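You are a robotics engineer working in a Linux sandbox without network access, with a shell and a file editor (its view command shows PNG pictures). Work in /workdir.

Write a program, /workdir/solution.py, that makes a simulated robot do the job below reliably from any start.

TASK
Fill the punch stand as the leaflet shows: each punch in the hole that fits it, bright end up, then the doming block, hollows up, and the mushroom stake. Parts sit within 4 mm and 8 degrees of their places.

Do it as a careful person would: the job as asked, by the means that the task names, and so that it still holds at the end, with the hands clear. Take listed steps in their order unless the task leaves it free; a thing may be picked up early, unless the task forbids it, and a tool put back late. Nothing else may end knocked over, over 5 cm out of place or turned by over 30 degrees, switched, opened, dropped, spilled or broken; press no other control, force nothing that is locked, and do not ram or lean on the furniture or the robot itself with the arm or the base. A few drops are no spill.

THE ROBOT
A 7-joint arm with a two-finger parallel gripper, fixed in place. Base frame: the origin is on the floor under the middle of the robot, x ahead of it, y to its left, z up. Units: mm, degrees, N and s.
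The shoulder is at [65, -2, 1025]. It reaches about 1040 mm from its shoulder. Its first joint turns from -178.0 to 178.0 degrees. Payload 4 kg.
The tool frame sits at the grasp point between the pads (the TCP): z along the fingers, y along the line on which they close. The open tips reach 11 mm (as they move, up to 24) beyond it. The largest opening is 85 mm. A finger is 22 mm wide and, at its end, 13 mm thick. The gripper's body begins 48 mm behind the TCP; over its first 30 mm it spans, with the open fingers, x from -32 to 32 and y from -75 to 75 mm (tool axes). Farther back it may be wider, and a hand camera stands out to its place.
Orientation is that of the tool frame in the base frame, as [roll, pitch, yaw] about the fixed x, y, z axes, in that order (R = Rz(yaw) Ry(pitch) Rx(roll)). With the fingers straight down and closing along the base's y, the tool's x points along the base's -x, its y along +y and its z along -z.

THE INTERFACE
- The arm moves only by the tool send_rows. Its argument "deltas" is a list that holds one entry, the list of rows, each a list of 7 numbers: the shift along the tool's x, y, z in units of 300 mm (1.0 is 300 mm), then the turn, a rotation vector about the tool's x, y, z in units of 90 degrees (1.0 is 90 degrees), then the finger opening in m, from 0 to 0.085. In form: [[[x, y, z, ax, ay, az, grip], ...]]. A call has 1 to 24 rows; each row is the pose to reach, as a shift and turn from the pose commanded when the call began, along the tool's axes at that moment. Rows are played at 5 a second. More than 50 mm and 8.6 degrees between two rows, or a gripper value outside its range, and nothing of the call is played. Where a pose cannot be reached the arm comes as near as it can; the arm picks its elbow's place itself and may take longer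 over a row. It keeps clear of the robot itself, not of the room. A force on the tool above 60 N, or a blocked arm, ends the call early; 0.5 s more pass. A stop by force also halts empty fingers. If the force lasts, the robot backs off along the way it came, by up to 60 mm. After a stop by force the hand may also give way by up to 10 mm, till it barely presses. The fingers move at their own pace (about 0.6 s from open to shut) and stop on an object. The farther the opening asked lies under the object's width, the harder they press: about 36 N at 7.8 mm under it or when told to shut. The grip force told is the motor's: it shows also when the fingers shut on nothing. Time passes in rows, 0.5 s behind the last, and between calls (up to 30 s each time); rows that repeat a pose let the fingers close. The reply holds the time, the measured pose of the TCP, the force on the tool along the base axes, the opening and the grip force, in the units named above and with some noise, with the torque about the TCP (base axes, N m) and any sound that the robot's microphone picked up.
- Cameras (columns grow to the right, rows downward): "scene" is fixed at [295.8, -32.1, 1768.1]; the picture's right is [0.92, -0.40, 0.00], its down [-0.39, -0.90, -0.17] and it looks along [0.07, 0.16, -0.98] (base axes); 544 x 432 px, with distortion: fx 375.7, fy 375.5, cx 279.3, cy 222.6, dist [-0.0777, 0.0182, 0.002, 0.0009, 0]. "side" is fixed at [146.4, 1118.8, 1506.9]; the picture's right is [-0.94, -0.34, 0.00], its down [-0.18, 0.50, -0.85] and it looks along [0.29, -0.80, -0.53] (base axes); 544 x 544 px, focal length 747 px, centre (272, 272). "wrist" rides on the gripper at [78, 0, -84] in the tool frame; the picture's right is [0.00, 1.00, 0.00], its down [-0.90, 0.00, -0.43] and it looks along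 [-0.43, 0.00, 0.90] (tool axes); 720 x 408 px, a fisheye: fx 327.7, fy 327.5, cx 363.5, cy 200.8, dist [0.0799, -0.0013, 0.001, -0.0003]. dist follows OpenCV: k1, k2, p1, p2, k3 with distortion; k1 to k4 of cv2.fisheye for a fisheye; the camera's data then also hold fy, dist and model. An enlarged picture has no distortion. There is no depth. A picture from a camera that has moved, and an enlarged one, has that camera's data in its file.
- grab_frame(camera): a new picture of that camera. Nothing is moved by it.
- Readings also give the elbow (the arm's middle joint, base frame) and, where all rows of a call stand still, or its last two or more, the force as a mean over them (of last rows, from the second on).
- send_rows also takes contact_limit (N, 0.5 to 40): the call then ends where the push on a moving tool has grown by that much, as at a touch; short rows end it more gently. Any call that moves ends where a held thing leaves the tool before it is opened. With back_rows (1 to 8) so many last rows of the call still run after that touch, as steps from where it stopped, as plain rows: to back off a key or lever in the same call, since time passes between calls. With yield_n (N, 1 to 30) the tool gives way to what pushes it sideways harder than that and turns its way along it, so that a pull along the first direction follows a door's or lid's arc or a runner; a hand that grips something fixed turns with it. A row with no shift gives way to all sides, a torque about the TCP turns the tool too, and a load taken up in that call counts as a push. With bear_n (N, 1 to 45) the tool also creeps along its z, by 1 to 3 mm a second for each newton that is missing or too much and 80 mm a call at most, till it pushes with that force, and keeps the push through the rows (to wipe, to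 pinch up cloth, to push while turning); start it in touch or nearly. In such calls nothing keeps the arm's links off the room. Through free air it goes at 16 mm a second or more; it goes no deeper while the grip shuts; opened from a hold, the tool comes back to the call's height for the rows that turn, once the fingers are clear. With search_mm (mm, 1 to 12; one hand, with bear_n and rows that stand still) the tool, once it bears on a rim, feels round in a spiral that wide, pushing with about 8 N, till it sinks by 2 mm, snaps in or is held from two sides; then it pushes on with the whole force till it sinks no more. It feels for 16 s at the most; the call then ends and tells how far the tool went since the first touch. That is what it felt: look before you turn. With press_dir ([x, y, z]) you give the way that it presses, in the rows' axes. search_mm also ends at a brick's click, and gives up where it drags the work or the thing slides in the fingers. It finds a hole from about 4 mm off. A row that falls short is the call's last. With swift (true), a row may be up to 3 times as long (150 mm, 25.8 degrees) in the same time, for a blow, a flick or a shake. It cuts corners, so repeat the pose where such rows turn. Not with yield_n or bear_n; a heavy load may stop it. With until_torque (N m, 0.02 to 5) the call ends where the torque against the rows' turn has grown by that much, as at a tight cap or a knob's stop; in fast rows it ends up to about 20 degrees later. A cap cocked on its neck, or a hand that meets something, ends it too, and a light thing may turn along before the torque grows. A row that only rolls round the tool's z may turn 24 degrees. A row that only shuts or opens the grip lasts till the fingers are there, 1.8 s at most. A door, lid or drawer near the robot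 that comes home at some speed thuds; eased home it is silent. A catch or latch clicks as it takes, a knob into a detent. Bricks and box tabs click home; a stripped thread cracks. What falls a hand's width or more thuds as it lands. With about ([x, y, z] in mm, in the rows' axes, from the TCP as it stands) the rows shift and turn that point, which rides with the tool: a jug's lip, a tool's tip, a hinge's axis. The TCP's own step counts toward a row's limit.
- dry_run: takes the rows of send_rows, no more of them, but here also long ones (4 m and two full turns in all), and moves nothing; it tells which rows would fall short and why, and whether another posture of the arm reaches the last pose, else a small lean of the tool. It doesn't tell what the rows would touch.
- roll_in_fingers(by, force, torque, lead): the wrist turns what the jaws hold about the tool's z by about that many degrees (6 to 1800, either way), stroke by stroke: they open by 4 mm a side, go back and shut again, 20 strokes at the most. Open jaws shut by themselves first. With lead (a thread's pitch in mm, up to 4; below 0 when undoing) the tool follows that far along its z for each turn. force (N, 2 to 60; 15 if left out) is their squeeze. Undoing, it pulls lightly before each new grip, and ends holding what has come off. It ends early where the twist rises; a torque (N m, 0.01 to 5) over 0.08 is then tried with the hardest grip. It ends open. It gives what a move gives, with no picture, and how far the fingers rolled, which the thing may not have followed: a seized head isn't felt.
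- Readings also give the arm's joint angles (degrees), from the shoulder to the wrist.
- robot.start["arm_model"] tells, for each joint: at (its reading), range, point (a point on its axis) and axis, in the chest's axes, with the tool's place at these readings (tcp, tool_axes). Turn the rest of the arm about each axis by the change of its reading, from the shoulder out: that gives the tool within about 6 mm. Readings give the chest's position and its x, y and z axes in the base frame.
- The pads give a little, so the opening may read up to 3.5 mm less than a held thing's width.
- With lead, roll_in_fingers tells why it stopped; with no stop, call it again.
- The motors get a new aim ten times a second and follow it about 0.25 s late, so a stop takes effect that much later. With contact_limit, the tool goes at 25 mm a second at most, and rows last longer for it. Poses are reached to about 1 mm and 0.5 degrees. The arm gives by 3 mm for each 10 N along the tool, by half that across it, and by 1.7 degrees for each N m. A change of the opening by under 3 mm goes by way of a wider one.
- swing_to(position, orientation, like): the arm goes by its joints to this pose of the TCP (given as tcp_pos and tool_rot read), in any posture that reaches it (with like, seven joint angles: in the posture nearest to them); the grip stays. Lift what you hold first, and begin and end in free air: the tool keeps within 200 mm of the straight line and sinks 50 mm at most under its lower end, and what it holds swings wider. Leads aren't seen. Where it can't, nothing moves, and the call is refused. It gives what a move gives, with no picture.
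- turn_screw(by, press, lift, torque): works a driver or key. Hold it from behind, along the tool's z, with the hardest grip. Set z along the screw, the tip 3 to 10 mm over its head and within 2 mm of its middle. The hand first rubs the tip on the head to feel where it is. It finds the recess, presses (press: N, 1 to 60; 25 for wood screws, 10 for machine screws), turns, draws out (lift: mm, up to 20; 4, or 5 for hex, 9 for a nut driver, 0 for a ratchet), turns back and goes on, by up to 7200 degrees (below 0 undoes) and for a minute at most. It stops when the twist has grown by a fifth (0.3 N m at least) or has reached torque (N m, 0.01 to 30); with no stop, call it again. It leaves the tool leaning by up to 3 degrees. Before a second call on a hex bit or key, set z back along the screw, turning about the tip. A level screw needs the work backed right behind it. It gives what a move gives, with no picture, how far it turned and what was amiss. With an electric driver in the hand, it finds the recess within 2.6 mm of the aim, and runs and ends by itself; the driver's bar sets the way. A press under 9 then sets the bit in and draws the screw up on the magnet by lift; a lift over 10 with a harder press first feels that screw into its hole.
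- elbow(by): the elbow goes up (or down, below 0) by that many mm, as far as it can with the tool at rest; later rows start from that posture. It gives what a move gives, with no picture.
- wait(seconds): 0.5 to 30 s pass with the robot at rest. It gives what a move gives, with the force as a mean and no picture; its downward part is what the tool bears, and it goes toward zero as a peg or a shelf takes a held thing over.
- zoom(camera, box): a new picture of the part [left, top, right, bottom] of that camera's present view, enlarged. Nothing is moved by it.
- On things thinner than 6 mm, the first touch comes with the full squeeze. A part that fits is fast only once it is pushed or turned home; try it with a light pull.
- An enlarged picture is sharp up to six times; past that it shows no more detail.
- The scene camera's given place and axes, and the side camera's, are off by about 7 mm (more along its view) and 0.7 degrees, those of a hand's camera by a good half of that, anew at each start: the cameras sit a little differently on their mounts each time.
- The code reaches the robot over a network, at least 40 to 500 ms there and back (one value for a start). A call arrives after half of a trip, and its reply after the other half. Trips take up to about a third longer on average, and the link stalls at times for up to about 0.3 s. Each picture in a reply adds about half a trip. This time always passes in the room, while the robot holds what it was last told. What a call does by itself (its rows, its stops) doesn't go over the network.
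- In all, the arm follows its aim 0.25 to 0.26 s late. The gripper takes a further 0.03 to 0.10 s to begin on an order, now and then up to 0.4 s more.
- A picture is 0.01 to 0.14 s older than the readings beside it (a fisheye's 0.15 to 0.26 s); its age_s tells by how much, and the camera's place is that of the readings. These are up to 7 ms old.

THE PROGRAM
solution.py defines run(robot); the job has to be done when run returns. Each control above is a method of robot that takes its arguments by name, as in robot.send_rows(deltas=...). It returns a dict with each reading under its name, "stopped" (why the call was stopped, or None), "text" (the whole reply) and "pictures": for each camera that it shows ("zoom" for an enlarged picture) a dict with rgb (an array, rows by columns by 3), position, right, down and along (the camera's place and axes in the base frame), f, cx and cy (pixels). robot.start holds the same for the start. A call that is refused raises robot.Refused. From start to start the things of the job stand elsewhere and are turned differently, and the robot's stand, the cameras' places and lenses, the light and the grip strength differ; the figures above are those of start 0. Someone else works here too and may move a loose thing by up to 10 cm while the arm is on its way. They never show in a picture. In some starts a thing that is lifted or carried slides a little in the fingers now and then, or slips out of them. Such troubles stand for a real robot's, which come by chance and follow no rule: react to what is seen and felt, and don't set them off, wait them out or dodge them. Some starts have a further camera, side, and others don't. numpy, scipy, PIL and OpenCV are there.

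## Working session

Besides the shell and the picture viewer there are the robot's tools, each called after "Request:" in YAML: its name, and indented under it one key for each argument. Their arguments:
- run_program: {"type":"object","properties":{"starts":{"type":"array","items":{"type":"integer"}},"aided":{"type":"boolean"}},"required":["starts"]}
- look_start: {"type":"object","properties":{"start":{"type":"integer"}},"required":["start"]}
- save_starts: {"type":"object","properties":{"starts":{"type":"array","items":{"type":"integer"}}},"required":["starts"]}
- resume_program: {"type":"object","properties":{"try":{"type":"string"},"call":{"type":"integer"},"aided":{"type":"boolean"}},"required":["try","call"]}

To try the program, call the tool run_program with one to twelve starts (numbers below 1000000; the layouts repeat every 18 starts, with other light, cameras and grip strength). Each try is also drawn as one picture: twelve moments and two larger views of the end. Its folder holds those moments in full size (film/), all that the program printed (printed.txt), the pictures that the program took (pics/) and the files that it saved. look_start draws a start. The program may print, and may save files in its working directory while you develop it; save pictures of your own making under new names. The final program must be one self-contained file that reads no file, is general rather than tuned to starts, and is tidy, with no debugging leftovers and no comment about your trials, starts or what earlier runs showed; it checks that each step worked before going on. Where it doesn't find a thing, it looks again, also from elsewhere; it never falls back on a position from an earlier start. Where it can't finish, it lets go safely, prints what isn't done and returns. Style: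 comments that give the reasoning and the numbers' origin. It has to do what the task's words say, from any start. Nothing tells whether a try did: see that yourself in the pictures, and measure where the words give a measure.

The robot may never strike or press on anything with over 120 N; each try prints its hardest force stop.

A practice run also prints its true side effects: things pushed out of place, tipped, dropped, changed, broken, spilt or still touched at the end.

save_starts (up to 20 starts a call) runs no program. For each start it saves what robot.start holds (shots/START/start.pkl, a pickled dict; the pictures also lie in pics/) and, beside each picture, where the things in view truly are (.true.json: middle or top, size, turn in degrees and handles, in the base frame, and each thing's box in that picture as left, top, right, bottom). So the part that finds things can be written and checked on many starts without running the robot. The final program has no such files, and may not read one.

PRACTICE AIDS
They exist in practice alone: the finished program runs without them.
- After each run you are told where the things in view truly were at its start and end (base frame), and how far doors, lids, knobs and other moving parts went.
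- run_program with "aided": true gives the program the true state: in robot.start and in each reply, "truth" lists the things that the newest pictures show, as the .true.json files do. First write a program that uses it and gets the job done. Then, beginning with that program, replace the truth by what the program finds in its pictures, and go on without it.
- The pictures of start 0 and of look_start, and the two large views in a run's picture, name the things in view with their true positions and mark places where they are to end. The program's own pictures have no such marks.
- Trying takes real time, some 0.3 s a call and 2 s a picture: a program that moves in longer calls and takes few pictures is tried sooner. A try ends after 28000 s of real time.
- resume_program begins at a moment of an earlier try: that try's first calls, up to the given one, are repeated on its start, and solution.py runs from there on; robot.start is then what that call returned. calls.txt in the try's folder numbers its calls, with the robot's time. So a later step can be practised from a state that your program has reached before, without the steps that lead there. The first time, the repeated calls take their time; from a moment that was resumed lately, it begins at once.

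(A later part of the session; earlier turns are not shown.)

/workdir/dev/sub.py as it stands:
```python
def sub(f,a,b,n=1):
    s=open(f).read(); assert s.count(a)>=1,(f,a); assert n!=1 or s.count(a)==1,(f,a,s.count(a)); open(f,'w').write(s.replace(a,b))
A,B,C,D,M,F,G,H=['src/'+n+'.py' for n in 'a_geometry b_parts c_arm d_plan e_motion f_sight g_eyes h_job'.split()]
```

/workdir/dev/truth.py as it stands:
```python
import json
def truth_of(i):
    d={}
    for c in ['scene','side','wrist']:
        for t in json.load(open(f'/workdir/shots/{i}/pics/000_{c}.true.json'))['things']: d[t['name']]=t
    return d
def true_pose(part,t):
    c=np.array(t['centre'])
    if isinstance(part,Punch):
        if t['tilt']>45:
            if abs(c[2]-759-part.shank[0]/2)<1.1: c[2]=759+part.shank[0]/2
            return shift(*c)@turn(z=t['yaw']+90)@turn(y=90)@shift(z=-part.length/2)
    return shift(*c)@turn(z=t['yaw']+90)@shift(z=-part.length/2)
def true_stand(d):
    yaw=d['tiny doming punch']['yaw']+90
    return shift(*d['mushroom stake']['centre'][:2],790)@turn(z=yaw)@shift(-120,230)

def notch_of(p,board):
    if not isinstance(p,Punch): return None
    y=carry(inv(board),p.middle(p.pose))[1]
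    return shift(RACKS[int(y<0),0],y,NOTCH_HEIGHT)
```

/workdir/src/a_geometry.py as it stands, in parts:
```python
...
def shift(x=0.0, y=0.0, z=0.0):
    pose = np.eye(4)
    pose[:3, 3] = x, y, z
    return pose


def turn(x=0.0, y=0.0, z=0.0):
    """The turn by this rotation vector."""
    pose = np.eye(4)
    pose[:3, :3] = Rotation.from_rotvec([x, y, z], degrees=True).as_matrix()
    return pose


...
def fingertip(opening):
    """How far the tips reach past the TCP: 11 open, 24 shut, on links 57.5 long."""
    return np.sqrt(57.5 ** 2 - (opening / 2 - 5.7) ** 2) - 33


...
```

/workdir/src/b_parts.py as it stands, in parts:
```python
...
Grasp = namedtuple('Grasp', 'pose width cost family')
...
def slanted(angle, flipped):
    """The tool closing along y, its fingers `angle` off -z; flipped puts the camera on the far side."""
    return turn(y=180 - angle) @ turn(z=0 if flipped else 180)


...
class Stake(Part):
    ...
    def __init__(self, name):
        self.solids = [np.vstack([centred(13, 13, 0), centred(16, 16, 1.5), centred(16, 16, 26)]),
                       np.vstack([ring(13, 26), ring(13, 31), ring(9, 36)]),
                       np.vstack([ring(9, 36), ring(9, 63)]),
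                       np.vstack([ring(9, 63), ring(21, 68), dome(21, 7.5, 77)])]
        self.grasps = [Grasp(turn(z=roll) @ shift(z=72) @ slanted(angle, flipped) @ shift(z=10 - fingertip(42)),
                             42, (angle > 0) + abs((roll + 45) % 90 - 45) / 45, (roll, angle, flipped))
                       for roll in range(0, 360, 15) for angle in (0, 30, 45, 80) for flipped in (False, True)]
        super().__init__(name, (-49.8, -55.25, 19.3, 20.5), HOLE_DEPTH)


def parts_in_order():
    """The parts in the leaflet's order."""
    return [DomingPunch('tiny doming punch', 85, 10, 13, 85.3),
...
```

```bash
cd /workdir; cat src/f_sight.py src/g_eyes.py
```

```text
# ---------------------------------------------------------------- pictures

# A fitted pose.  `quality` is the mean strength, 0 to 1, of the edges found on the shape's
# lines; `score` adds them up, so that of two shapes the one that explains more edges wins;
# `support` is the sum of the strengths in the view that has least of them; `count` is the number of points in sight.
Match = namedtuple('Match', 'score quality support count pose mount')


class View:
    """An enlarged picture, which has no distortion, and the camera's pose."""

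    def __init__(self, picture, mount=np.eye(4)):
        self.told = shift(*picture['position'])
        self.told[:3, :3] = Rotation.from_matrix(np.c_[picture['right'], picture['down'], picture['along']]).as_matrix()
        self.camera = self.told @ mount
        self.focal, self.centre = picture['f'], np.array([picture['cx'], picture['cy']])
        self.image = cv2.GaussianBlur(picture['rgb'].astype(np.float32), (0, 0), 0.8)
        self.visible = np.pad(np.ones(np.subtract(self.image.shape[:2], 8), np.float32), 4)
        # Ratios of colours hardly change between light and shade.
        red, green, blue = cv2.split(np.log(cv2.GaussianBlur(self.image, (0, 0), 1.2) + 8))
        self.redness, self.yellowness = red - green, green - blue

    def hide(self, solids):
        """Mark what lies behind these convex point sets."""
        for points in solids:
            hull = cv2.convexHull(self.project(points).astype(np.int32))
            cv2.fillConvexPoly(self.visible, hull, 0)
            cv2.polylines(self.visible, [hull], True, 0, 7)

    def project(self, points):
        local = (points - self.camera[:3, 3]) @ self.camera[:3, :3]
        return self.centre + self.focal * local[..., :2] / np.maximum(local[..., 2:], 10)

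    def sample(self, image, pixels):
        """The image's values at an array of rows of pixels; 0 outside it."""
        return cv2.remap(image, pixels.astype(np.float32), None, cv2.INTER_LINEAR)

    def sees(self, points):
        return self.sample(self.visible, self.project(points)[None])[0] > 0.5

    def contour(self, shape, pose, spacing=1.5):
        """Points of the shape's outline and marks that show here, and their normals in the picture."""
        hulls, points, normals = [], [np.empty((0, 3))], [np.empty((0, 2))]
        for solid in shape.solids:
            pixels = self.project(carry(pose, solid))
            order = cv2.convexHull(pixels.astype(np.float32), returnPoints=False)[:, 0]
            sides = np.roll(pixels[order], -1, 0) - pixels[order]
            lengths = np.maximum(norm(sides, axis=1), 1e-6)
            hulls.append((solid[order], pixels[order], lengths, sides[:, ::-1] * [1, -1] / lengths[:, None]))
        step = spacing * self.focal / norm(pose[:3, 3] - self.camera[:3, 3])
        for hull in hulls:
            corners, _, lengths, outward = hull
            ends = np.cumsum(lengths)
            places = np.arange(step / 2, min(ends[-1], 500 * step), step)
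            i = np.searchsorted(ends, places)
            back = ((ends[i] - places) / lengths[i])[:, None]
            along = back * corners[i] + (1 - back) * np.roll(corners, -1, 0)[i]
            beyond = self.project(carry(pose, along)) + 1.5 * outward[i]
            free = np.ones(len(i), bool)
            for other in hulls:
                if other is not hull:
                    free &= (beyond @ other[3].T - (other[1] * other[3]).sum(1)).max(1) > 0
            points.append(along[free])
            normals.append(outward[i][free])
        for line, facing in shape.marks:
            ray = self.camera[:3, 3] - carry(pose, line[0])
            if ray @ pose[:3, :3] @ facing > 0.2 * norm(ray):
                tangents = np.gradient(self.project(carry(pose, line)), axis=0)
                points.append(line)
                normals.append(tangents[:, ::-1] * [1, -1] / np.maximum(norm(tangents, axis=1), 1e-6)[:, None])
        return np.vstack(points), np.vstack(normals)

    def edges(self, pixels, normals, reach):
        """How many pixels along each normal the best edge within `reach` lies, and its strength."""
        steps = np.arange(-np.ceil(reach) - 2, np.ceil(reach) + 2.1, 0.5)
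        across = pixels[:, None] + steps[:, None] * normals[:, None]
        tangents = normals[:, None, ::-1] * [1, -1]
        profiles = sum(self.sample(self.image, across + k * tangents) for k in (-2, 0, 2)) / 3
        slope = 2 * norm(gaussian_filter1d(profiles, 1.6, axis=1, order=1), axis=2)
        # A step counts against the brightness around it; grain and wood figure stay near 0.02.
        contrast = slope / (profiles.mean(2) + 50)
        peaks = (slope >= np.roll(slope, 1, 1)) & (slope > np.roll(slope, -1, 1)) & (np.abs(steps) <= reach)
        strength = peaks * contrast ** 2 / (contrast ** 2 + 0.035 ** 2)
        best = np.clip((strength * contrast ** 0.25 * np.exp(-(steps / reach) ** 2 / 2)).argmax(1), 1, len(steps) - 2)
        rows = np.arange(len(best))
        left, middle, right = (slope[rows, best + k] for k in (-1, 0, 1))
        finer = 0.25 * (left - right) / np.minimum(left - 2 * middle + right, -1e-6)
        return steps[best] + np.clip(finer, -0.5, 0.5), strength[rows, best]

    def measure(self, shape, pose, reach, screens):
        """For each visible point of the contour: the point, the direction in which it would have to move,
        both in the camera's frame, how many mm its edge lies that way, and the edge's strength."""
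        points, normals = self.contour(shape, pose)
        points = carry(pose, points)
        keep = self.sees(points) if len(points) else np.zeros(0, bool)
        if screens is not None and keep.any():
            keep &= ~screens.hides(points, self.camera[:3, 3])
        if not keep.any():
            return np.empty((0, 3)), np.empty((0, 3)), np.empty(0), np.empty(0)
        points, normals = points[keep], normals[keep]
        local = carry(inv(self.camera), points)
        scale = np.maximum(local[:, 2], 10) / self.focal
        offset, strength = self.edges(self.project(points), normals, np.clip(reach / np.median(scale), 1.5, 60))
        return local, np.c_[normals, -(normals * local[:, :2]).sum(1) / local[:, 2]], offset * scale, strength

    def from_above(self, image, middle, extent, cell):
        """The image as a map of the level plane through `middle`; x grows with the column, y with the row."""
        ticks = np.arange(-extent, extent, cell)
        places = middle + np.stack([*np.meshgrid(ticks, ticks), np.zeros((len(ticks), len(ticks)))], 2)
        return self.sample(image * self.visible, self.project(places)), places


def fit(shape, pose, views, reach, leeway, screens=None, frame=None, calibrate=False):
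    """Move the shape onto the edges in the views, which are sought ever nearer, from `reach` mm down.

    `leeway` is how far it is likely to be off, along and about the axes of `frame`.  `screens`
    are the obstacles that may hide some of it.  With `calibrate`, the camera's mount is fitted too.
    """
    frame = pose @ shift(z=shape.length / 2) if frame is None else frame
    start, change, mount = inv(frame) @ pose, np.zeros(12), np.eye(4)
    prior = 1 / np.square([*leeway, *np.array([5, 5, 5, 0.7, 0.7, 0.7]) * (1 if calibrate else 1e-5)])
    for radius in np.geomspace(reach, 0.7, int(np.log(reach) * 2) + 4):
        rows, offsets, strengths = [], [], []
        for view in views:
            local, push, offset, strength = view.measure(shape, pose, radius, screens)
            to_frame = inv(frame) @ view.camera
            way = push @ to_frame[:3, :3].T
            rows.append(np.c_[way, np.radians(np.cross(carry(to_frame, local) - change[:3], way)),
                              -push, -np.radians(np.cross(local, push))])
            offsets.append(offset)
            strengths.append(strength)
        rows, offsets, strengths = (np.concatenate(v) for v in (rows, offsets, strengths))
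        step = np.zeros(12)
        for scale in radius * np.array([1, 0.5, 0.3, 0.3]):
            # Neighbouring points share their errors, so each counts as good to 0.7 mm only.
            weights = strengths / (1 + ((offsets - rows @ step) / scale) ** 2) / 0.7 ** 2
            step = np.linalg.solve(rows.T * weights @ rows + np.diag(prior), rows.T * weights @ offsets - prior * change)
        change += step
        pose = frame @ shift(*change[:3]) @ turn(*change[3:6]) @ start
        if calibrate:
            mount = shift(*change[6:9]) @ turn(*change[9:])
            for view in views:
                view.camera = view.told @ mount
    found = [view.measure(shape, pose, 0.55, screens) for view in views]
    strengths = np.concatenate([one[3] for one in found])
    # Edges across a flat punch count threefold: its long ones would also match a rail, or itself end for end.
    ways = np.vstack([one[1] @ view.camera[:3, :3].T for one, view in zip(found, views)])
    weights = 1 + 2 * isinstance(shape, FlatPunch) * (ways @ pose[:3, 2] / norm(ways, axis=1)) ** 2
    quality = weights @ strengths / max(weights.sum(), 30)
    return Match(weights @ (strengths - 0.4), quality, min(one[3].sum() for one in found), len(strengths), pose, mount)


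def matches(chart, places, outlines, border, count, spread=6):
    """Where, and how turned, convex outlines best cover high values of the chart, with low ones on a border round them.

    Gives up to `count` of (contrast, place, turns); the turns are those that fit about equally well.
    """
    cell = places[0, 1, 0] - places[0, 0, 0]
    half = int((max(norm(o[:, :2], axis=1).max() for o in outlines) + border) / cell) + 2
    angles, scores = np.arange(0, 360, spread), []
    for angle in angles:
        inside = np.zeros((2 * half + 1, 2 * half + 1), np.uint8)
        for outline in outlines:
            corners = (carry(turn(z=angle), outline)[:, :2] / cell + half) * 16
            cv2.fillConvexPoly(inside, cv2.convexHull(corners.astype(np.int32)), 1, shift=4)
        around = (cv2.distanceTransform(1 - inside, cv2.DIST_L2, 3) < border / cell) & (inside == 0)
        kernel = inside / inside.sum() - around / around.sum()
        scores.append(cv2.filter2D(chart, -1, kernel.astype(np.float32), borderType=cv2.BORDER_CONSTANT))
    scores, found = np.array(scores), []
    best = scores.max(0)
    for _ in range(count):
        at = np.unravel_index(best.argmax(), best.shape)
        by_angle = scores[:, at[0], at[1]]
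        quarters = (by_angle.argmax() + np.arange(4) * len(angles) // 4) % len(angles)
        found.append((best[at], places[at], angles[quarters[by_angle[quarters] >= min(best[at] * 0.7, best[at])]]))
        best[norm(places - places[at], axis=2) < 4 * border] = -1
    return found


# ---------------------------------------------------------------- finding things

# Qualities.  The right shape in the right place has 0.8 to 0.9 and a wrong one under 0.65; but bright steel
# that mirrors the wood round it has weak edges, so less is asked of a part that is just where it is expected.
GOOD_FIT, FAIR_FIT = 0.7, 0.58


class Eyes:
    """Takes the pictures, and keeps the planner's places of things up to date."""

    def __init__(self, arm, planner):
        self.arm, self.planner = arm, planner
        self.mount = np.eye(4)      # the wrist camera's true pose in the frame that it is said to have
        self.plain = 0.0            # yellowness of mat and wood; steel has 0.2 less, brass 0.5 more
        holes = [part.hole for part in planner.parts]
        self.stand = Fixture([centred(*STAND_SIZE[:2], 0)] + [centred(*h[2:], 0) + [*h[:2], 0] for h in holes if len(h) == 4],
                             [ring(h[2] / 2, 0, 20) + [*h[:2], 0] for h in holes if len(h) == 3])
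        self.board = Fixture([centred(*MAT_SIZE, 0)] + [oblong(a[0], b[0], a[1], b[1], b[2]) for a, b in RAILS])

    def picture(self, camera, box):
        return self.arm.robot.zoom(camera=camera, box=[int(edge) for edge in box])['pictures']['zoom']

    def snap(self, target, radius):
        """A wrist picture of what lies within `radius` of the target, from where the arm rests."""
        self.arm.call('wait', seconds=0.5)      # a picture is up to 0.26 s old
        lens, tool = self.arm.robot.start['pictures']['wrist'], self.arm.pose
        ray = carry(inv(tool @ CAMERA), target)
        # In a fisheye picture, distances from the centre go with the angle from its axis.
        middle = [lens['cx'], lens['cy']] + lens['f'] * ray[:2] / norm(ray) / np.sinc(np.arccos(ray[2] / norm(ray)) / np.pi)
        half, size = lens['f'] * np.arctan(radius / norm(ray)), lens['rgb'].shape[1::-1]
        middle = np.clip(middle, 20, np.subtract(size, 20))
        view = View(self.picture('wrist', np.clip([*middle - half, *middle + half], 0, size * 2)), self.mount)
        view.hide(carry(tool, np.vstack(solid)) for solid in finger_solids(self.arm.width))
        view.target, view.radius = target, radius
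        return view

    def look(self, target, radius, tilt=0, yaws=None, earlier=None):
        self.arm.travel(self.planner.vantage(target, 200 + 0.75 * radius, tilt, yaws, self.arm.posture, earlier))
        if self.arm.part is None and self.arm.opening < FULL_OPENING:
            self.arm.grip(FULL_OPENING)
        return self.snap(target, radius)

    # ---- the board and the stand

    def glimpse_board(self):
        """The board's rough pose from the scene camera: a green oblong, its x away from the robot."""
        height, width = self.arm.robot.start['pictures']['scene']['rgb'].shape[:2]
        view = View(self.picture('scene', (0, 0, width, height)))
        chart, places = view.from_above(np.clip(-view.redness / 0.35 - 0.3, 0, 1), np.array([200, 0, BOARD_TOP]), 1100, 8)
        # The template is the mat without the stand's footprint.
        mat = [oblong(-179, 179, 120, 364, 0), oblong(-179, 179, -364, -120, 0),
               oblong(-179, -115, -120, 120, 0), oblong(65, 179, -120, 120, 0)]
        _, place, angles = matches(chart, places, mat, 30, 1, 3)[0]
        board = shift(*place) @ turn(z=angles[0])
        return board if board[:3, 0] @ (place - self.planner.arm.shoulder) > 0 else board @ turn(z=180)

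    def find_stand(self):
        """The stand's pose, and the wide view that shows it: an oblong of wood on the green, with its holes."""
        board = self.planner.board
        for x, y, tilt in ((0, 0, 0), (0, 0, 20), (-80, 220, 0), (-80, -220, 0), (-120, 0, 0)):
            view = self.look(carry(board, np.array([x, y, 15])), 240, tilt)
            chart, places = view.from_above(np.clip(view.redness / 0.4, -0.5, 0.5), view.target + [0, 0, 30], 320, 4)
            fits = [fit(self.stand, shift(*place) @ turn(z=angle), [view], 12, (20, 20, 10, 0.05, 0.05, 5))
                    for _, place, angles in matches(chart, places, [centred(*STAND_SIZE[:2], 0)], 20, 2, 3)
                    for angle in angles]
            best = max(fits, key=lambda match: match.score)
            if best.quality > FAIR_FIT and best.support > 150:
                return best.pose, view
        raise Setback('the stand cannot be found')

    def survey_bench(self):
        """Find the stand and the board, and fit the camera's mount; gives the wide views that were taken."""
        planner = self.planner
        planner.board = self.glimpse_board()
        planner.stand, first = self.find_stand()
        self.plain = np.median(first.from_above(first.yellowness, planner.stand[:3, 3], 80, 2)[0])
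        # Views from several sides tell the camera's offset, those from far apart how it is turned.
        yaw = heading(planner.stand[:3, 0])
        near = [self.look(planner.stand[:3, 3], 150, 30, [yaw + way]) for way in (90, 0, -90)]
        wide = [self.look(carry(planner.stand, np.array([25, y, -30])), 240) for y in (-240, 240)] + [first]
        match = fit(self.stand, planner.stand, near + wide, 30, (10, 10, 10, 0.05, 0.05, 3), calibrate=True)
        if min(fit(self.stand, match.pose, [view], 1, [0.01] * 6).quality for view in near) < FAIR_FIT:
            raise Setback('the views of the stand do not agree')
        self.mount, planner.stand = match.mount, match.pose
        # The stand belongs 25 before the board's middle; if it has been moved, the scene camera's guess is nearer.
        under = planner.stand @ shift(25, 0, -STAND_SIZE[2])
        glimpsed = shift(*planner.board[:2, 3], under[2, 3]) @ turn(z=heading(planner.board[:3, 0]))
        planner.board = max((fit(self.board, guess, wide, reach, (reach, reach, 0.01, 0.01, 0.01, 2))
                             for guess, reach in ((under, 2.5), (glimpsed, 20))), key=lambda match: match.score).pose
        return wide

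    def stand_has_moved(self, view):
        """Whether enough of the stand should show in this view, but its edges are not there."""
        match = fit(self.stand, self.planner.stand, [view], 2, (1, 1, 0.1, 0.01, 0.01, 0.3), self.planner.screens())
        return match.count >= 30 and match.quality < 0.45

    def follow_stand(self):
        """Find the stand anew; what is seated in it has moved with it."""
        old, (pose, view) = self.planner.stand, self.find_stand()
        views = [view, self.look(pose[:3, 3], 150, 30)]
        seated = [part for part in self.planner.parts if self.planner.is_seated(part)]
        self.planner.stand = fit(self.stand, pose, views, 4, (5, 5, 0.5, 0.05, 0.05, 2)).pose
        for part in seated:
            part.pose = self.planner.stand @ inv(old) @ part.pose

    # ---- loose parts

    def metal(self, part, view):
        """How much each pixel looks like the part; brass may also glare as white as steel."""
        steel = np.clip((self.plain - view.yellowness) / 0.15 - 0.3, 0, 1)
        brass = np.clip((view.yellowness - self.plain) / 0.25 - 0.5, 0, 1)
        return (steel if part.colour == 'steel' else np.maximum(brass, 0.7 * steel)).astype(np.float32)

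    def candidates(self, part, view, count, ways=None):
        """(contrast, pose) for what looks like the part from above, taken to lie on the board, stand or table."""
        found, board = [], self.planner.board
        # Each level: its top, its size, and whether the part is sought on it or round it.
        levels = ((board, BOARD_SIZE, 1), (self.planner.stand, STAND_SIZE, 1),
                  (board @ shift(z=-BOARD_SIZE[2]), BOARD_SIZE, -1))
        for lying, (level, size, side) in product(part.lying[:ways], levels):
            lying = lying @ shift(z=-part.length / 2)
            outlines = [carry(lying, solid) for solid in part.solids]
            top, bottom = (extreme(np.vstack(outlines)[:, 2]) for extreme in (max, min))
            middle = np.array([*view.target[:2], level[2, 3] + top - bottom])
            chart, places = view.from_above(self.metal(part, view), middle, 1.4 * view.radius, view.radius / 80)
            chart *= side * (np.abs(carry(inv(level), places)[..., :2]) - np.divide(size[:2], 2)).max(2) < 30
            if chart.max() > 0.5:
                found += [(contrast, shift(*place) @ shift(z=-top) @ turn(z=angle) @ lying)
                          for contrast, place, angles in matches(chart, places, outlines, 6, count)
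                          for angle in angles if contrast > 0.2]
        return found

    def triangulate(self, part, pose, views):
        """Slide a candidate along the first view's ray, and tip it, until it covers metal in all views."""
        middle = part.middle(pose)
        ray = views[0].camera[:3, 3] - middle
        tips = (0, -7, 7, -14, 14, -22, 22, -30, 30, -40, 40) if isinstance(part, Punch) else (0,)
        tipped = [shift(*middle) @ turn(*np.cross(pose[:3, 2], [0, 0, tip])) @ shift(*-middle) @ pose @ shift(z=along)
                  for tip in tips for along in ((0, -5, 5) if abs(tip) > 20 else (0,))]
        poses = np.array([shift(*ray * rise / ray[2]) @ one for one in tipped for rise in range(-18, 55, 3)])
        scores = 0
        for view in views:
            points, normals = view.contour(part, pose, 3)
            outward = normals @ view.camera[:3, :2].T @ pose[:3, :3]
            metal = self.metal(part, view) * view.visible
            for offset in (-2, 2):
                probes = (points + offset * outward) @ poses[:, :3, :3].transpose(0, 2, 1) + poses[:, None, :3, 3]
                scores = scores - offset * view.sample(metal, view.project(probes)).mean(1)
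        return poses[scores.argmax()]

    def sightings(self, part, views):
        """Fits of the part that are good enough to be true."""
        screens, found = self.planner.screens(part), []
        for guess, reach in product(self.planner.likely_poses(part), (1.5, 4)):
            if views[0].sees(part.middle(guess)[None])[0]:
                match = fit(part, guess, views, reach, [reach] * 6, screens)
                # Where the pictures cannot tell two poses apart, the expected one wins.
                if match.quality > FAIR_FIT and part.is_near(match.pose, guess, 3.5, 5):
                    found.append(match._replace(score=match.score + 15))
                elif match.quality > GOOD_FIT:
                    found.append(match)
        others = []
        if not any(match.quality > 0.78 and match.support > 20 for match in found):
            others = [fit(part, guess, views, 4, (5, 5, 5, 6, 6, 9), screens)
                      for _, pose in self.candidates(part, views[0], 3)
                      for guess in (pose, self.triangulate(part, pose, views))]
        # The best fits may still have it end for end, or a quarter turn off.
        others += [fit(part, pose, views, reach, (3, 3, 3, 3, 3, 3), screens)
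                   for match in sorted(found + others, key=lambda match: -match.score)[:2]
                   for pose in part.look_alikes(match.pose) + [match.pose] for reach in (1.5, 3)]
        return [match for match in found + [m for m in others if m.quality > GOOD_FIT] if match.score > 35]

    def recognise(self, views, wanted):
        """Find those of the wanted parts that the views show, and set their places."""
        planner, found = self.planner, []
        fits = [(match, part) for part in wanted for match in self.sightings(part, views)]
        for match, part in sorted(fits, key=lambda pair: -pair[0].score):
            taken = [p.middle(p.pose) for p in planner.parts if p in found or p.sure and p is not part]
            if part not in found and all(norm(part.middle(match.pose) - place) > 10 for place in taken):
                # Outside its hole, it is only sure if both views show it well; a whole punch scores over 100.
                part.pose = part.upright(match.pose)
                part.sure = match.support > 20 and match.score > 65 or planner.is_seat(part, match.pose)
                found.append(part)
        return found

    def inspect(self, target, wanted, radius=120, yaws=None):
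        """Look at a place from above and from the side; gives the wanted parts that are there."""
        above = self.look(target, radius)
        return self.recognise([above, self.look(target, radius, 35, yaws, above.camera[:3, 3])], wanted)

    def find(self, part, hints=()):
        """Look for the part at the hints, then where it was last, then all over the bench (twice at the most)."""
        board, part.sure = self.planner.board, False
        likely = list(hints) + ([] if part.pose is None else [part.middle(part.pose)]) or [board[:3, 3]]
        spots = [*product((-90, 100), range(-450, 451, 180)), *product([-240], (-360, -180, 180, 360))]
        everywhere = [carry(board, np.array([x, y, 0])) for x, y in spots if part.misses < 2]
        done = []
        for target in likely + sorted(everywhere, key=lambda place: norm(place[:2] - likely[0][:2])):
            if any(norm(target[:2] - place) < 50 for place in done):
                continue
            wanted = [other for other in self.planner.parts if not other.sure]
            if part in self.inspect(np.array([*target[:2], board[2, 3] + 25]), wanted, 140 if done else 120):
                # If it showed only at the edge of a view, or half hidden: go right over it, and look from its sides.
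                for yaw in (90, -90):
                    if not part.sure:
                        self.inspect(part.middle(part.pose), [part], 100, [heading(part.pose[:3, 2]) + yaw])
                if part.sure:
                    return
            done.append(target[:2])
        part.misses += 1
        raise Setback('it cannot be found')

    def confirm(self, part, leniency=1):
        """Whether a picture from where the hand is shows the part as it is thought to lie."""
        view, screens = self.snap(part.middle(part.pose), 62), self.planner.screens(part)
        return any(match.quality > GOOD_FIT / leniency and part.is_near(match.pose, part.pose, 2.5 * leniency, 4 * leniency)
                   for match in (fit(part, part.pose, [view], reach, [reach / 2] * 6, screens) for reach in (1.5, 3)))

    def measure_grasp(self, view):
        """The grasp as it is now.  Between the pads a part can slide along the tool's x and z, and swing about y."""
        arm, part, tool, expected = self.arm, self.arm.part, self.arm.pose, self.arm.part.pose
        pads, screens = tool @ shift(z=fingertip(arm.width) - 9), self.planner.screens(part)
        best = fit(part, expected, [view], 1.5, (1, 0.5, 1, 0.7, 1, 1), screens, pads)
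        if best.quality < 0.8:
            # The hole's edges lie close behind the part, and may pass for its own.  In a second picture
            # from higher up the background has moved, while the part has stayed the same.
            arm.move(shift(z=18) @ tool)
            views = [view, self.snap(part.middle(part.pose), view.radius)]
            views[1].camera = tool @ inv(arm.pose) @ views[1].camera
            fits = [fit(part, expected, views, 1.5, (1, 0.5, 1, 0.7, 1, 1), screens, pads)]
            fits += [fit(part, pads @ shift(x, 0, z) @ turn(y=swing) @ inv(pads) @ expected, views, 4,
                         (3, 0.5, 3, 0.7, 5, 1.5), screens, pads)
                     for x, z, swing in product((0, -5, 5), (0, -5, 5, 10), (0, -10, 10, -22, 22, -36, 36))]
            # Most likely it sits much as it was gripped: each mm and degree away from that has to be earned.
            best = max(fits, key=lambda m: m.score - min(30, 3 * part.departure(expected, m.pose).sum()))
        # Seen end on, a slim punch shows too little; it is then taken to sit as it was gripped.
        return arm.grasp._replace(pose=inv(best.pose) @ tool) if best.quality > FAIR_FIT else arm.grasp
```

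```bash
cd /workdir; cat src/h_job.py; cat dev/trace.py; cat /tmp/k7a.txt /tmp/k7b.txt | awk '{print}' | head -130
```

```text
# ---------------------------------------------------------------- the job

TRIES = 10      # carries for one part in one round; a plain one takes one or two


class Job:
    def __init__(self, robot):
        self.parts = parts_in_order()
        self.planner = Planner(Kinematics(robot.start), self.parts)
        self.arm = Arm(robot, self.planner)
        self.eyes = Eyes(self.arm, self.planner)

    def survey(self):
        """Find the bench and all the parts, so that none of them is in the way unseen."""
        planner, eyes = self.planner, self.eyes
        wide = eyes.survey_bench()
        yaw = heading(planner.board[:3, 0])
        for x, y in RACKS[::-1]:
            wanted = [part for part in self.parts if isinstance(part, Punch) and not part.sure]
            for part in eyes.inspect(carry(planner.board, np.array([x, y, 20])), wanted, yaws=[yaw + 90, yaw - 90]):
                place = carry(inv(planner.board), part.middle(part.pose))
                if norm(place[:2] - [x, y]) < 90 and abs(part.pose[:3, 2] @ planner.board[:3, 0]) > 0.99:
                    part.notch = shift(x, place[1], NOTCH_HEIGHT)
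        for part in self.parts:
            if part.pose is None:
                seen = sorted((pair for view in wide for pair in eyes.candidates(part, view, 2, 1)), key=lambda c: -c[0])
                hints = [part.middle(pose) for pose in planner.likely_poses(part)[3:] + [pose for _, pose in seen]]
                self.attempt(eyes.find, part, hints)

    def pick(self, part, leg):
        """Grip the part and lift it free."""
        arm, grasp = self.arm, leg.grasp
        pick = part.pose @ grasp.pose
        arm.grip(grasp.width + GAP)
        arm.travel(leg.before)
        arm.settle(pick @ shift(z=-STAND_OFF), 2.5)
        # It may have been moved meanwhile.  After a failure it has been measured anew, and a poor view will do.
        if not self.eyes.confirm(part, 1.6 if any(part.failures.values()) else 1):
            raise Setback('it does not seem to lie as it did')
        arm.settle(pick @ shift(z=-22))
        arm.move(pick, step=4)
        if not arm.is_at(pick, 4, 3):
            raise Setback('the fingers met something')
        arm.grip(0)
        # The pads give by up to 3.5 mm.
        if not -3.5 < arm.width - grasp.width < 2.5:
            raise Setback('the fingers did not get hold of it')
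        # The pads have centred the part between them; along them it stays as it lay.
        offset, swivel = difference(pick, arm.pose)
        arm.part, arm.grasp = part, grasp._replace(pose=grasp.pose @ shift(offset[0], 0, offset[2]) @ turn(y=swivel[1]))
        top = shift(z=self.planner.lift(part, part.pose)) @ arm.pose
        arm.move(top, limit=30)
        if not arm.is_at(top, 5, 3):
            arm.move(pick)
            arm.part = None
            raise Setback('it does not come free')

    def aim(self, part, leg):
        """Bring the part over its goal and measure it in the fingers; gives the leg as it has to be now."""
        arm, planner, eyes = self.arm, self.planner, self.eyes
        followed = False
        for _ in range(5):
            arm.travel(leg.over)
            view = eyes.snap(part.middle(part.pose), 75)
            arm.grasp = eyes.measure_grasp(view)
            part.pose = arm.pose @ inv(arm.grasp.pose)
            if leg.seated and not followed and eyes.stand_has_moved(view):
                eyes.follow_stand()
                followed = True
            else:
                offset, swivel = difference(leg.grasp.pose, arm.grasp.pose)
                short = planner.shortfall(part, arm.grasp, leg.goal, leg.seated, planner.obstacles(part), True)
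                if short is not None and norm(offset) < 8 and norm(swivel) < 6:
                    return leg._replace(short=short)
            leg = planner.plan(part, arm.posture, arm.grasp, leg.seated)
        raise Setback('it keeps shifting in the fingers')

    def lower(self, part, leg):
        """Lower the part by touch; gives whether it has gone far enough to be let go."""
        arm, place = self.arm, leg.goal @ self.arm.grasp.pose
        hover = shift(z=self.planner.lift(part, leg.goal)) @ place
        # Heights of the TCP: with the part well inside its hole or notch, and standing on the rim.
        inside = place[2, 3] + max(part.depth / 2 if leg.seated else 1, leg.short) + 1.5
        rim = place[2, 3] + (part.depth if leg.seated else 0)
        arm.settle(hover)
        arm.move(shift(z=leg.short or -2) @ place, step=3, limit=8)
        if inside < arm.pose[2, 3] < rim + 8:
            arm.move(arm.pose, rest=3, limit=None, bear_n=9, search_mm=5, press_dir=(-arm.pose[2, :3]).tolist())
        # A rest need not be met exactly, as the part is looked at anew there.
        if arm.pose[2, 3] <= inside + (0 if leg.seated else 4):
            return True
        arm.move(shift(z=hover[2, 3] - arm.pose[2, 3]) @ arm.pose, limit=30)
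        return False

    def put(self, part, leg):
        """Take the held part to its goal and let go; if it will not go in, lay it down for a new grip."""
        for attempt in range(5):
            leg = self.aim(part, leg)
            if self.lower(part, leg):
                self.let_go()
                part.pose = leg.goal
                part.sure = leg.seated and self.eyes.confirm(part)
                return
            leg = self.planner.plan(part, self.arm.posture, self.arm.grasp, leg.seated and attempt < 2)
        raise Setback('it does not go down into its place')

    def let_go(self):
        """Open a little, and back out along the fingers."""
        arm = self.arm
        arm.grip(arm.opening or (arm.width if arm.part is None else arm.grasp.width) + GAP)
        arm.move(arm.pose @ shift(z=-STAND_OFF))

    def lay_down(self, part):
        self.put(part, self.planner.plan(part, self.arm.posture, self.arm.grasp, direct=False))

    def set_down(self, part):
        """The last resort with a held part: straight down until it touches something."""
        lowest = carry(part.pose, part.points)[:, 2].min()
        self.arm.move(shift(z=self.planner.board[2, 3] - 20 - lowest) @ self.arm.pose, limit=6)

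    def recover(self, part):
        """After a setback: be rid of the part if it is still held, and get the hand into free air."""
        arm, top = self.arm, self.planner.board[2, 3]
        if arm.part is None or not self.attempt(self.lay_down, part):
            if arm.part is not None:
                self.attempt(self.set_down, part)
            self.let_go()
        lowest = carry(arm.pose, self.planner.hand(arm.opening))[:, 2].min()
        if lowest < top + 70:
            arm.move(shift(z=top + 70 - lowest) @ arm.pose)

    def convey(self, part, leg):
        """Carry out one leg; if that goes wrong, gives hints where the part may be now."""
        source, part.sure, hints = part.pose, False, []
        try:
            self.pick(part, leg)
            self.put(part, leg)
            return hints
        except Slip as why:
            print(f'{part.name}: {why}')
            # It is likely to lie under the hand, or back where it came from.
            hints, part.pose = [part.middle(part.pose)], source
        except MISHAPS as why:
            print(f'{part.name}: {why}')
            part.failures[leg.grasp.family] += 1
        self.recover(part)
        return hints

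    def make_room(self, part):
        """Take away a neighbour of a part that has fallen where the fingers cannot get at it."""
        for other in self.planner.blockers(part):
            try:
                leg = self.planner.plan(other, self.arm.posture, direct=False)
            except Setback:
                continue
            self.eyes.find(other, self.convey(other, leg))
            part.sure = False
            return
        raise Setback('the arm cannot take it anywhere from where it is')

    def seat(self, part):
        """Carry the part, by way of rests if need be, until it is seen in its seat."""
        hints = []
        for _ in range(TRIES):
            if not part.sure:
                self.eyes.find(part, hints)
            if self.planner.is_seated(part):
                return
            try:
                leg = self.planner.plan(part, self.arm.posture)
            except Setback:
                self.make_room(part)
            else:
                hints = self.convey(part, leg)

    def check(self, parts):
        """Look over the stand once more: a later carry may have upset what was seated."""
        seated = [part for part in parts if self.planner.is_seated(part)]
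        for part in seated:
            part.sure = False
        self.attempt(self.eyes.inspect, carry(self.planner.stand, np.array([0, 0, 25])), seated, 150)
        # Where this overview leaves a doubt, a closer look decides.
        for part in seated:
            if not self.planner.is_seated(part):
                self.attempt(self.eyes.find, part)

    def attempt(self, step, subject, *arguments):
        """Run a step of the job; gives whether it worked, and prints why not."""
        try:
            step(subject, *arguments)
            return True
        except MISHAPS as why:
            print(f'{subject.name}: {why}' if isinstance(subject, Part) else why)
            return False

    def work(self):
        self.survey()
        # The punches come first; the block and the stake only follow once those have been checked.
        for group in ([part for part in self.parts if isinstance(part, Punch)], self.parts):
            for _ in range(3):
                for part in group:
                    # The leaflet's order holds: a part gets a fresh look and a second chance before the next one.
                    if not self.attempt(self.seat, part):
                        part.sure = False
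                        self.attempt(self.seat, part)
                self.check(group)
                if all(self.planner.is_seated(part) for part in group):
                    break


def run(robot):
    job = Job(robot)
    try:
        job.work()
    except MISHAPS as why:
        print(f'Stopped: {why}')
    missing = [part.name for part in job.parts if not job.planner.is_seated(part)]
    print('Not in place: ' + ', '.join(missing) if missing else 'The stand is filled.')


# ---- development only: tracing
import pickle, time, traceback, functools
np.set_printoptions(precision=1, suppress=True, linewidth=200)
LOG = []; TRUTH = {}; JOB = []
OUT = open('trace.txt', 'w'); _print = print
def print(*a): _print(*a); _print(*a, file=OUT, flush=True)
def P(*a): _print('%6.1f' % JOB[0].arm.reading['t'], *a, file=OUT, flush=True)
def Q(*a): _print(*a, file=OUT, flush=True)
def wrap(cls, name):
    def deco(f):
        old = getattr(cls, name)
        setattr(cls, name, lambda self, *a, **k: f(old, self, *a, **k))
    return deco
def terr(p):
    t = TRUTH.get(p.name)
    return '' if t is None or p.pose is None else f"err {p.middle(p.pose) - t['centre']} tilt {t['tilt']} yaw {t['yaw']}"
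def desc(p):
    B = JOB[0].planner.board
    if p.pose is None: return 'nowhere'
    return f"at {p.middle(p.pose)} board {carry(inv(B), p.middle(p.pose))} axis {B[:3,:3].T @ p.pose[:3,2]} sure {p.sure} {terr(p)}"
@wrap(Job, '__init__')
def _(old, self, robot): old(self, robot); JOB.append(self)
@wrap(Eyes, 'picture')
def _(old, self, camera, box):
    r = self.arm.robot.zoom(camera=camera, box=[int(e) for e in box]); p = r['pictures']['zoom']
    for t in r.get('truth') or []: TRUTH[t['name']] = t
    q = dict(p); q['png'] = cv2.imencode('.jpg', q.pop('rgb'), [cv2.IMWRITE_JPEG_QUALITY, 97, cv2.IMWRITE_JPEG_SAMPLING_FACTOR, cv2.IMWRITE_JPEG_SAMPLING_FACTOR_444])[1]
    pl = self.planner; stack = [f.name for f in traceback.extract_stack() if f.name not in ('_', '<lambda>')]
    LOG.append(dict(tag=[n for n in stack if n not in ('snap', 'look', 'picture')][-1], t=self.arm.reading['t'], pic=q, tool=self.arm.pose, width=self.arm.width, truth=r.get('truth'), poses=[x.pose for x in pl.parts],
        sure=[x.sure for x in pl.parts], notches=[x.notch for x in pl.parts], stand=pl.stand, board=pl.board, mount=self.mount, plain=self.plain, posture=self.arm.posture,
        k=pl.parts.index(self.arm.part) if self.arm.part else '', grasp=tuple(self.arm.grasp) if self.arm.part else None))
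    return p
@wrap(Eyes, 'snap')
def _(old, self, target, radius):
    v = old(self, target, radius); LOG[-1].update(target=target, radius=radius); return v
LAST = []
_fit = fit
def fit(shape, *a, **k):
    m = _fit(shape, *a, **k); LAST.append((shape, m)); return m
@wrap(Eyes, 'survey_bench')
def _(old, self):
    LAST.clear()
    try: return old(self)
    finally: P('bench', self.planner.stand[:3, 3] if self.planner.stand is not None else None, 'mount', *difference(np.eye(4), self.mount), 'q', [round(float(m.quality), 2) for s, m in LAST], 'board', *(difference(self.planner.stand, self.planner.board) if self.planner.stand is not None else ()))
@wrap(Eyes, 'recognise')
def _(old, self, views, wanted):
    LAST.clear(); t = time.process_time(); found = old(self, views, wanted)
    P('recognise #%d' % (len(LOG) - 2), views[0].target, len(LAST), 'fits', round(time.process_time() - t), 's')
    for p in wanted:
        ms = sorted([m for s, m in LAST if s is p], key=lambda m: -m.score)
        if p in found or p.pose is not None: Q('         ', p.name[:12], [(round(m.score), round(float(m.quality), 2), round(m.support)) for m in ms[:2]], desc(p) if p in found else 'NOT FOUND')
    return found
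@wrap(Eyes, 'confirm')
def _(old, self, part, *a):
    LAST.clear(); r = old(self, part, *a); m = LAST[-1][1]; h = shift(z=part.length / 2)
    P('  confirm #%d' % (len(LOG) - 1), 'ok' if r else 'NO', round(float(m.quality), 2), round(m.score), *difference(part.pose @ h, m.pose @ h), terr(part)); return r
@wrap(Eyes, 'stand_has_moved')
def _(old, self, view):
    r = old(self, view); m = LAST[-1][1]; P('  stand', 'NO' if r else 'ok', round(float(m.quality), 2), m.count, difference(self.planner.stand, m.pose)[0]); return r
@wrap(Eyes, 'measure_grasp')
def _(old, self, view):
    LAST.clear(); n = len(LOG) - 1; g = old(self, view); part = self.arm.part; before = terr(part); keep = part.pose; part.pose = self.arm.pose @ inv(g.pose)
    P('  grasp #%d' % n, len(LAST), 'q0 %.2f q1 %.2f best %.2f' % (LAST[0][1].quality, LAST[:2][-1][1].quality, max(m.quality for s, m in LAST)), *difference(self.arm.grasp.pose, g.pose), 'w', self.arm.width, before[:22], '->', terr(part)); part.pose = keep
    return g
@wrap(Planner, 'plan')
def _(old, self, part, now, held=None, direct=True):
    t = time.process_time(); leg = old(self, part, now, held, direct); g = leg.grasp
    P('PLAN' if not held else 'REPLAN', part.name, 'seat' if leg.seated else 'REST', g.family, 'tip', (inv(turn(z=g.family[0])) @ g.pose @ shift(z=fingertip(g.width)))[[0, 2], 3], 'cost %.1f' % g.cost, 'short', leg.short, leg.before.round(), leg.over.round(), round(time.process_time() - t), 's')
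    return leg
@wrap(Arm, 'call')
def _(old, self, control, **k):
    t0 = self.reading['t']
    try: r = old(self, control, **k)
    except Setback as e:
        P('  !', type(e).__name__, control, e, 'since', t0, self.reading['tcp_pos'], self.posture.round(), np.round(k.get('like', [])), k.get('position', '')); raise
    if r or 'search_mm' in k: P('  stop', control, str(r)[:110], self.reading['tcp_pos'], 'F', self.reading['force'], self.reading['text'][-250:].replace('\n', ' | ') if 'search_mm' in k else '')
    if 'like' in k and np.abs(self.posture - k['like']).max() > 12: P('  posture off', self.posture.round(), np.round(k['like']))
    if 'sound' in self.reading['text']: P('  sound', [l for l in self.reading['text'].split('\n') if 'sound' in l])
    return r
@wrap(Job, 'pick')
def _(old, self, part, leg):
    old(self, part, leg); P('  lifted w', self.arm.width, 'of', leg.grasp.width, *difference(leg.grasp.pose, self.arm.grasp.pose))
@wrap(Job, 'lower')
def _(old, self, part, leg):
    r = old(self, part, leg); P('  lowered', r, 'short', leg.short, 'left', (part.pose - leg.goal)[:3, 3], 'F', self.arm.reading['force']); return r
_run = run
def run(robot):
    try: _run(robot)
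    except BaseException: print(traceback.format_exc())
    finally:
        job = JOB[0]
        try:
            job.eyes.picture('scene', (0, 0, 544, 432))
            for p in job.parts:
                t = TRUTH.get(p.name)
                if t: Q('FINAL', p.name, (np.array(t['centre']) - p.middle(p.seats(job.planner.stand)[0])), 'tilt', t['tilt'], 'yaw', round((t['yaw'] + 90 - heading(job.planner.stand[:3, 0]) + 180) % 360 - 180))
        except Exception as e: print(e)
        P('end, cpu', round(time.process_time())); pickle.dump(LOG, open('log.pkl', 'wb'))
0 L 15 slim pla [-155. -228.] hd -49 gap 40 rest2.0 seat1.6 58s
1 L 8 wide lin [  49. -261.] hd 152 gap 12 rest1.2 seat0.0 13s
2 L 15 medium d [  5. 257.] hd 99 gap 5 seat2.0 1s
3 L 14 tiny dom [-136.  188.] hd 79 gap 27 seat3.8 2s
4 L 13 mushroom [  97. -125.] hd -141 gap 3 FAIL [] 0s
5 L 12 doming b [124. 242.] hd 0 gap 40 rest0.3 seat0.0 2s
6 L 8 wide lin [-133. -282.] hd -8 gap 1 rest0.3 seat0.0 25s
7 L 17 slim pla [  35. -218.] hd 108 gap 16 rest3.7 seat1.6 43s
8 L 12 big domi [  44. -273.] hd -47 gap 24 rest2.3 seat0.3 3s
9 L 7 doming b [ 75. 342.] hd 0 gap 40 rest0.3 seat0.0 2s
10 L 13 mushroom [  31. -158.] hd -175 gap 18 FAIL [] 0s
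11 L 2 small do [-128. -316.] hd 127 gap 17 seat3.0 1s
12 L 11 medium d [ 53. 257.] hd 126 gap 9 rest1.0 seat0.6 3s
13 L 16 doming b [ 84. 230.] hd 0 gap 40 seat0.0 0s
14 L 2 doming b [ 95. 253.] hd 0 gap 40 rest0.7 seat0.0 2s
15 L 16 slim pla [  17. -313.] hd -154 gap 9 rest2.0 seat1.6 22s
16 L 9 wide lin [-155. -101.] hd -71 gap 25 rest0.6 seat0.0 43s
17 L 13 doming b [ 31. 289.] hd 0 gap 28 seat0.0 0s
18 L 16 big domi [-146. -274.] hd -33 gap 5 seat0.9 1s
19 L 10 narrow l [ 21. 288.] hd 67 gap 12 rest1.6 seat0.0 12s
20 L 16 medium d [-139.  238.] hd -110 gap 15 seat2.6 2s
21 L 5 broad pl [ 56. 214.] hd -15 gap 40 rest1.6 seat1.4 9s
22 L 13 big domi [  44. -156.] hd 19 gap 4 rest4.0 seat0.1 5s
23 L 0 slim pla [  26. -345.] hd -102 gap 40 rest3.1 seat1.6 54s
24 L 6 big domi [-166. -166.] hd 15 gap 22 seat0.9 1s
25 L 9 small do [-131. -220.] hd 44 gap 3 rest6.7 seat0.3 6s
26 L 15 narrow l [-116.  184.] hd -67 gap 23 rest1.6 seat0.0 17s
27 L 0 slim pla [  46. -300.] hd -50 gap 40 rest2.4 seat1.0 46s
28 L 11 doming b [134. 250.] hd 0 gap 40 rest0.3 seat0.0 1s
29 L 16 tiny dom [-154.  159.] hd 8 gap 34 seat3.8 2s
30 L 1 medium d [ 36. 288.] hd 144 gap 24 seat3.0 1s
31 L 9 mushroom [  51. -210.] hd 76 gap 9 rest1.0 seat1.0 1s
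32 L 15 small do [  41. -225.] hd -61 gap 5 rest3.3 seat0.6 7s
33 L 15 narrow l [-89. 335.] hd 73 gap 3 FAIL ['broad '] 1s
34 L 1 tiny dom [ 14. 266.] hd -172 gap 2 seat3.8 1s
35 L 1 big domi [  26. -164.] hd -8 gap 7 seat1.6 1s
36 L 6 small do [-113. -350.] hd 60 gap 4 seat4.3 2s
37 L 2 broad pl [-136.  308.] hd 88 gap 40 rest1.6 seat0.0 4s
38 L 4 narrow l [-159.  353.] hd 158 gap 40 seat2.4 1s
39 L 17 wide lin [  14. -260.] hd -21 gap 3 rest0.5 seat0.8 17s
40 L 10 broad pl [ 49. 269.] hd -156 gap 34 seat3.4 2s
41 L 11 mushroom [ 154. -312.] hd 126 gap 24 seat1.0 1s
42 L 1 broad pl [ 55. 288.] hd 46 gap 40 rest2.8 seat0.9 13s
43 L 9 slim pla [  48. -193.] hd 100 gap 8 rest3.7 seat1.6 23s
44 L 12 small do [-116. -349.] hd 58 gap 7 seat3.0 1s
45 L 16 wide lin [  11. -255.] hd -107 gap 4 seat4.3 1s
46 L 9 mushroom [ 150. -146.] hd -74 gap 27 rest1.0 seat1.0 2s
47 L 1 broad pl [  5. 295.] hd -64 gap 7 seat5.0 2s
48 L 2 big domi [  17. -213.] hd -82 gap 7 rest1.1 seat0.3 3s
49 L 0 big domi [-148. -147.] hd 134 gap 12 rest1.0 seat0.3 2s
50 L 14 broad pl [ -6. 291.] hd -82 gap 15 seat0.5 3s
51 L 6 mushroom [  53. -284.] hd -77 gap 15 seat1.0 0s
52 L 17 slim pla [  51. -301.] hd 88 gap 13 rest3.1 seat1.1 51s
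53 L 13 tiny dom [ 18. 183.] hd -3 gap 6 seat3.8 1s
54 L 5 medium d [ 50. 320.] hd 52 gap 31 rest1.8 seat0.3 3s
55 L 17 doming b [ 52. 336.] hd 0 gap 40 seat0.0 1s
56 L 6 broad pl [-156.  337.] hd -164 gap 33 seat4.1 1s
57 L 1 slim pla [-128. -295.] hd 105 gap 30 seat4.5 1s
58 L 9 big domi [  21. -290.] hd -56 gap 4 seat0.9 1s
59 L 14 wide lin [ -94. -162.] hd -133 gap 4 FAIL [] 2s
60 L 3 big domi [-167. -331.] hd -49 gap 40 seat1.8 2s
61 L 7 big domi [-147. -190.] hd 88 gap 27 seat0.9 2s
62 L 8 slim pla [   3. -217.] hd -110 gap 13 seat4.3 2s
63 L 8 wide lin [-122. -212.] hd 149 gap 1 seat1.9 2s
64 L 9 mushroom [ 100. -326.] hd -51 gap 34 rest1.0 seat1.0 2s
65 L 3 tiny dom [-157.  141.] hd -20 gap 4 seat4.2 1s
66 L 16 mushroom [ 137. -324.] hd 170 gap 40 seat1.0 1s
67 L 14 narrow l [-118.  223.] hd -100 gap 16 rest2.6 seat0.0 3s
68 L 8 narrow l [ 20. 317.] hd -9 gap 8 rest3.8 seat0.0 11s
69 L 0 wide lin [  20. -173.] hd 3 gap 7 rest0.3 seat0.9 31s
70 L 11 big domi [-122. -340.] hd 61 gap 8 seat0.9 1s
71 L 17 medium d [-145.  330.] hd -147 gap 25 seat1.6 2s
72 L 17 doming b [-139.  339.] hd 0 gap 33 seat0.0 1s
73 L 14 narrow l [ 49. 283.] hd -55 gap 40 FAIL [] 0s
74 L 3 doming b [-149.  321.] hd 0 gap 40 seat0.0 1s
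75 L 11 medium d [-152.  306.] hd 8 gap 19 seat1.6 1s
76 L 10 doming b [118. 267.] hd 0 gap 40 rest0.3 seat0.0 2s
77 L 1 broad pl [ 14. 288.] hd 47 gap 6 rest1.6 seat0.0 6s
78 L 13 narrow l [ 33. 283.] hd -155 gap 20 seat2.4 1s
79 L 1 mushroom [  13. -235.] hd 37 gap 6 rest1.0 seat1.0 1s
80 L 16 broad pl [-156.  129.] hd -149 gap 18 rest2.5 seat0.9 6s
81 L 1 narrow l [ 50. 242.] hd -85 gap 40 seat2.4 1s
82 L 12 mushroom [ 161. -331.] hd -155 gap 40 seat1.0 0s
83 L 13 big domi [-163. -205.] hd 123 gap 40 rest4.4 seat0.1 5s
84 L 11 broad pl [ 38. 286.] hd -95 gap 13 rest2.4 seat0.9 8s
85 L 12 tiny dom [-149.  127.] hd -75 gap 17 rest2.8 seat0.3 3s
86 L 17 slim pla [-123. -254.] hd 133 gap 10 rest3.1 seat1.6 54s
87 L 11 wide lin [  12. -255.] hd 154 gap 2 seat1.0 2s
88 L 9 medium d [-128.  254.] hd 74 gap 8 seat1.6 1s
89 L 15 wide lin [-121. -184.] hd 90 gap 19 rest0.3 seat0.8 46s
90 L 11 big domi [-145. -189.] hd 150 gap 15 rest1.0 seat0.1 4s
91 L 13 medium d [ 44. 279.] hd 143 gap 22 seat2.0 2s
92 L 8 slim pla [-145. -312.] hd 14 gap 23 rest3.1 seat0.1 6s
93 L 17 mushroom [  54. -306.] hd 61 gap 10 seat1.0 1s
94 L 0 medium d [ 59. 325.] hd -46 gap 27 seat1.6 1s
95 L 8 wide lin [  41. -243.] hd 148 gap 2 seat1.5 2s
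96 L 14 broad pl [ 42. 197.] hd 129 gap 35 rest1.6 seat0.0 4s
97 L 2 slim pla [  45. -352.] hd -57 gap 40 rest3.1 seat0.1 26s
98 L 6 mushroom [  72. -306.] hd 89 gap 8 seat1.0 0s
99 L 17 wide lin [  45. -239.] hd 141 gap 2 rest1.0 seat0.8 19s
100 L 13 doming b [ 28. 351.] hd 0 gap 31 seat0.0 0s
101 L 5 mushroom [  34. -163.] hd 170 gap 14 FAIL [] 0s
102 L 7 small do [-137. -308.] hd -29 gap 16 seat3.0 2s
103 L 9 big domi [-124. -303.] hd -51 gap 4 seat0.9 1s
104 L 12 doming b [ 98. 177.] hd 0 gap 39 seat0.0 0s
105 L 5 slim pla [-125. -258.] hd 115 gap 25 rest0.1 seat0.8 38s
106 L 9 mushroom [  16. -268.] hd 116 gap 10 rest1.3 seat1.0 1s
107 L 1 slim pla [-145. -298.] hd -66 gap 40 rest0.1 seat0.8 39s
108 L 0 doming b [ 58. 292.] hd 0 gap 40 seat0.0 1s
109 L 9 wide lin [-130. -195.] hd -163 gap 7 rest0.8 seat0.8 42s
110 L 10 mushroom [ 160. -232.] hd -105 gap 13 FAIL [] 0s
111 L 8 small do [-136. -327.] hd -84 gap 39 seat4.3 2s
112 L 3 small do [  13. -262.] hd 28 gap 1 rest2.8 seat0.5 5s
113 L 5 tiny dom [ 61. 181.] hd 16 gap 40 rest4.0 seat0.3 5s
114 L 2 broad pl [-129.  216.] hd -141 gap 10 seat3.8 1s
115 L 11 broad pl [-127.  161.] hd 47 gap 11 rest2.0 seat0.9 7s
116 L 4 small do [  30. -344.] hd -91 gap 37 seat3.0 2s
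117 L 2 doming b [ 51. 231.] hd 0 gap 40 seat0.0 1s
118 L 7 mushroom [ 167. -196.] hd -48 gap 31 FAIL [] 0s
119 L 7 mushroom [ 146. -160.] hd -88 gap 9 rest1.0 seat1.0 2s
```

```bash
cd /workdir && export OMP_NUM_THREADS=1 OPENBLAS_NUM_THREADS=1 && cp -r src bak/src_1510 && python3 - <<'E'
exec(open('dev/sub.py').read())
sub(B,"""                       for roll in range(0, 360, 15) for angle in (0, 30, 45, 80) for flipped in (False, True)]
""","""                       for roll in range(0, 360, 15) for angle in (0, 30, 45, 80) for flipped in (False, True)]
        # Across the neck, the fingers need less room; they fit between collar and head only if nearly square to it.
        self.spare = [Grasp(turn(z=roll) @ shift(z=50) @ slanted(angle, flipped) @ shift(z=9 - fingertip(18)),
                            18, abs(angle - 90) / 15, (roll, angle, flipped))
                      for roll in range(0, 360, 15) for angle in (75, 90, 105) for flipped in (False, True)]
""")
E
for s in 4 10 101 110 118; do python3 dev/k7.py $s $((s+1)); done; awk 'length>120 {print FILENAME": "FNR": "length}' src/*.py; python3 -m pyflakes --version; python3 -m pycodestyle --version
```

```text
4 L 13 mushroom [  97. -125.] hd -141 gap 3 FAIL [] 0s
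10 L 13 mushroom [  31. -158.] hd -175 gap 18 rest1.0 seat1.0 2s
101 L 5 mushroom [  34. -163.] hd 170 gap 14 rest0.0 seat1.0 2s
110 L 10 mushroom [ 160. -232.] hd -105 gap 13 FAIL [] 0s
118 L 7 mushroom [ 167. -196.] hd -48 gap 31 rest0.0 seat1.0 2s
src/b_parts.py: 137: 121
src/d_plan.py: 183: 125
src/f_sight.py: 137: 121
src/g_eyes.py: 16: 126
src/g_eyes.py: 29: 124
src/g_eyes.py: 49: 122
src/g_eyes.py: 216: 124
src/h_job.py: 26: 121
python3.13: No module named pyflakes
python3.13: No module named pycodestyle
```

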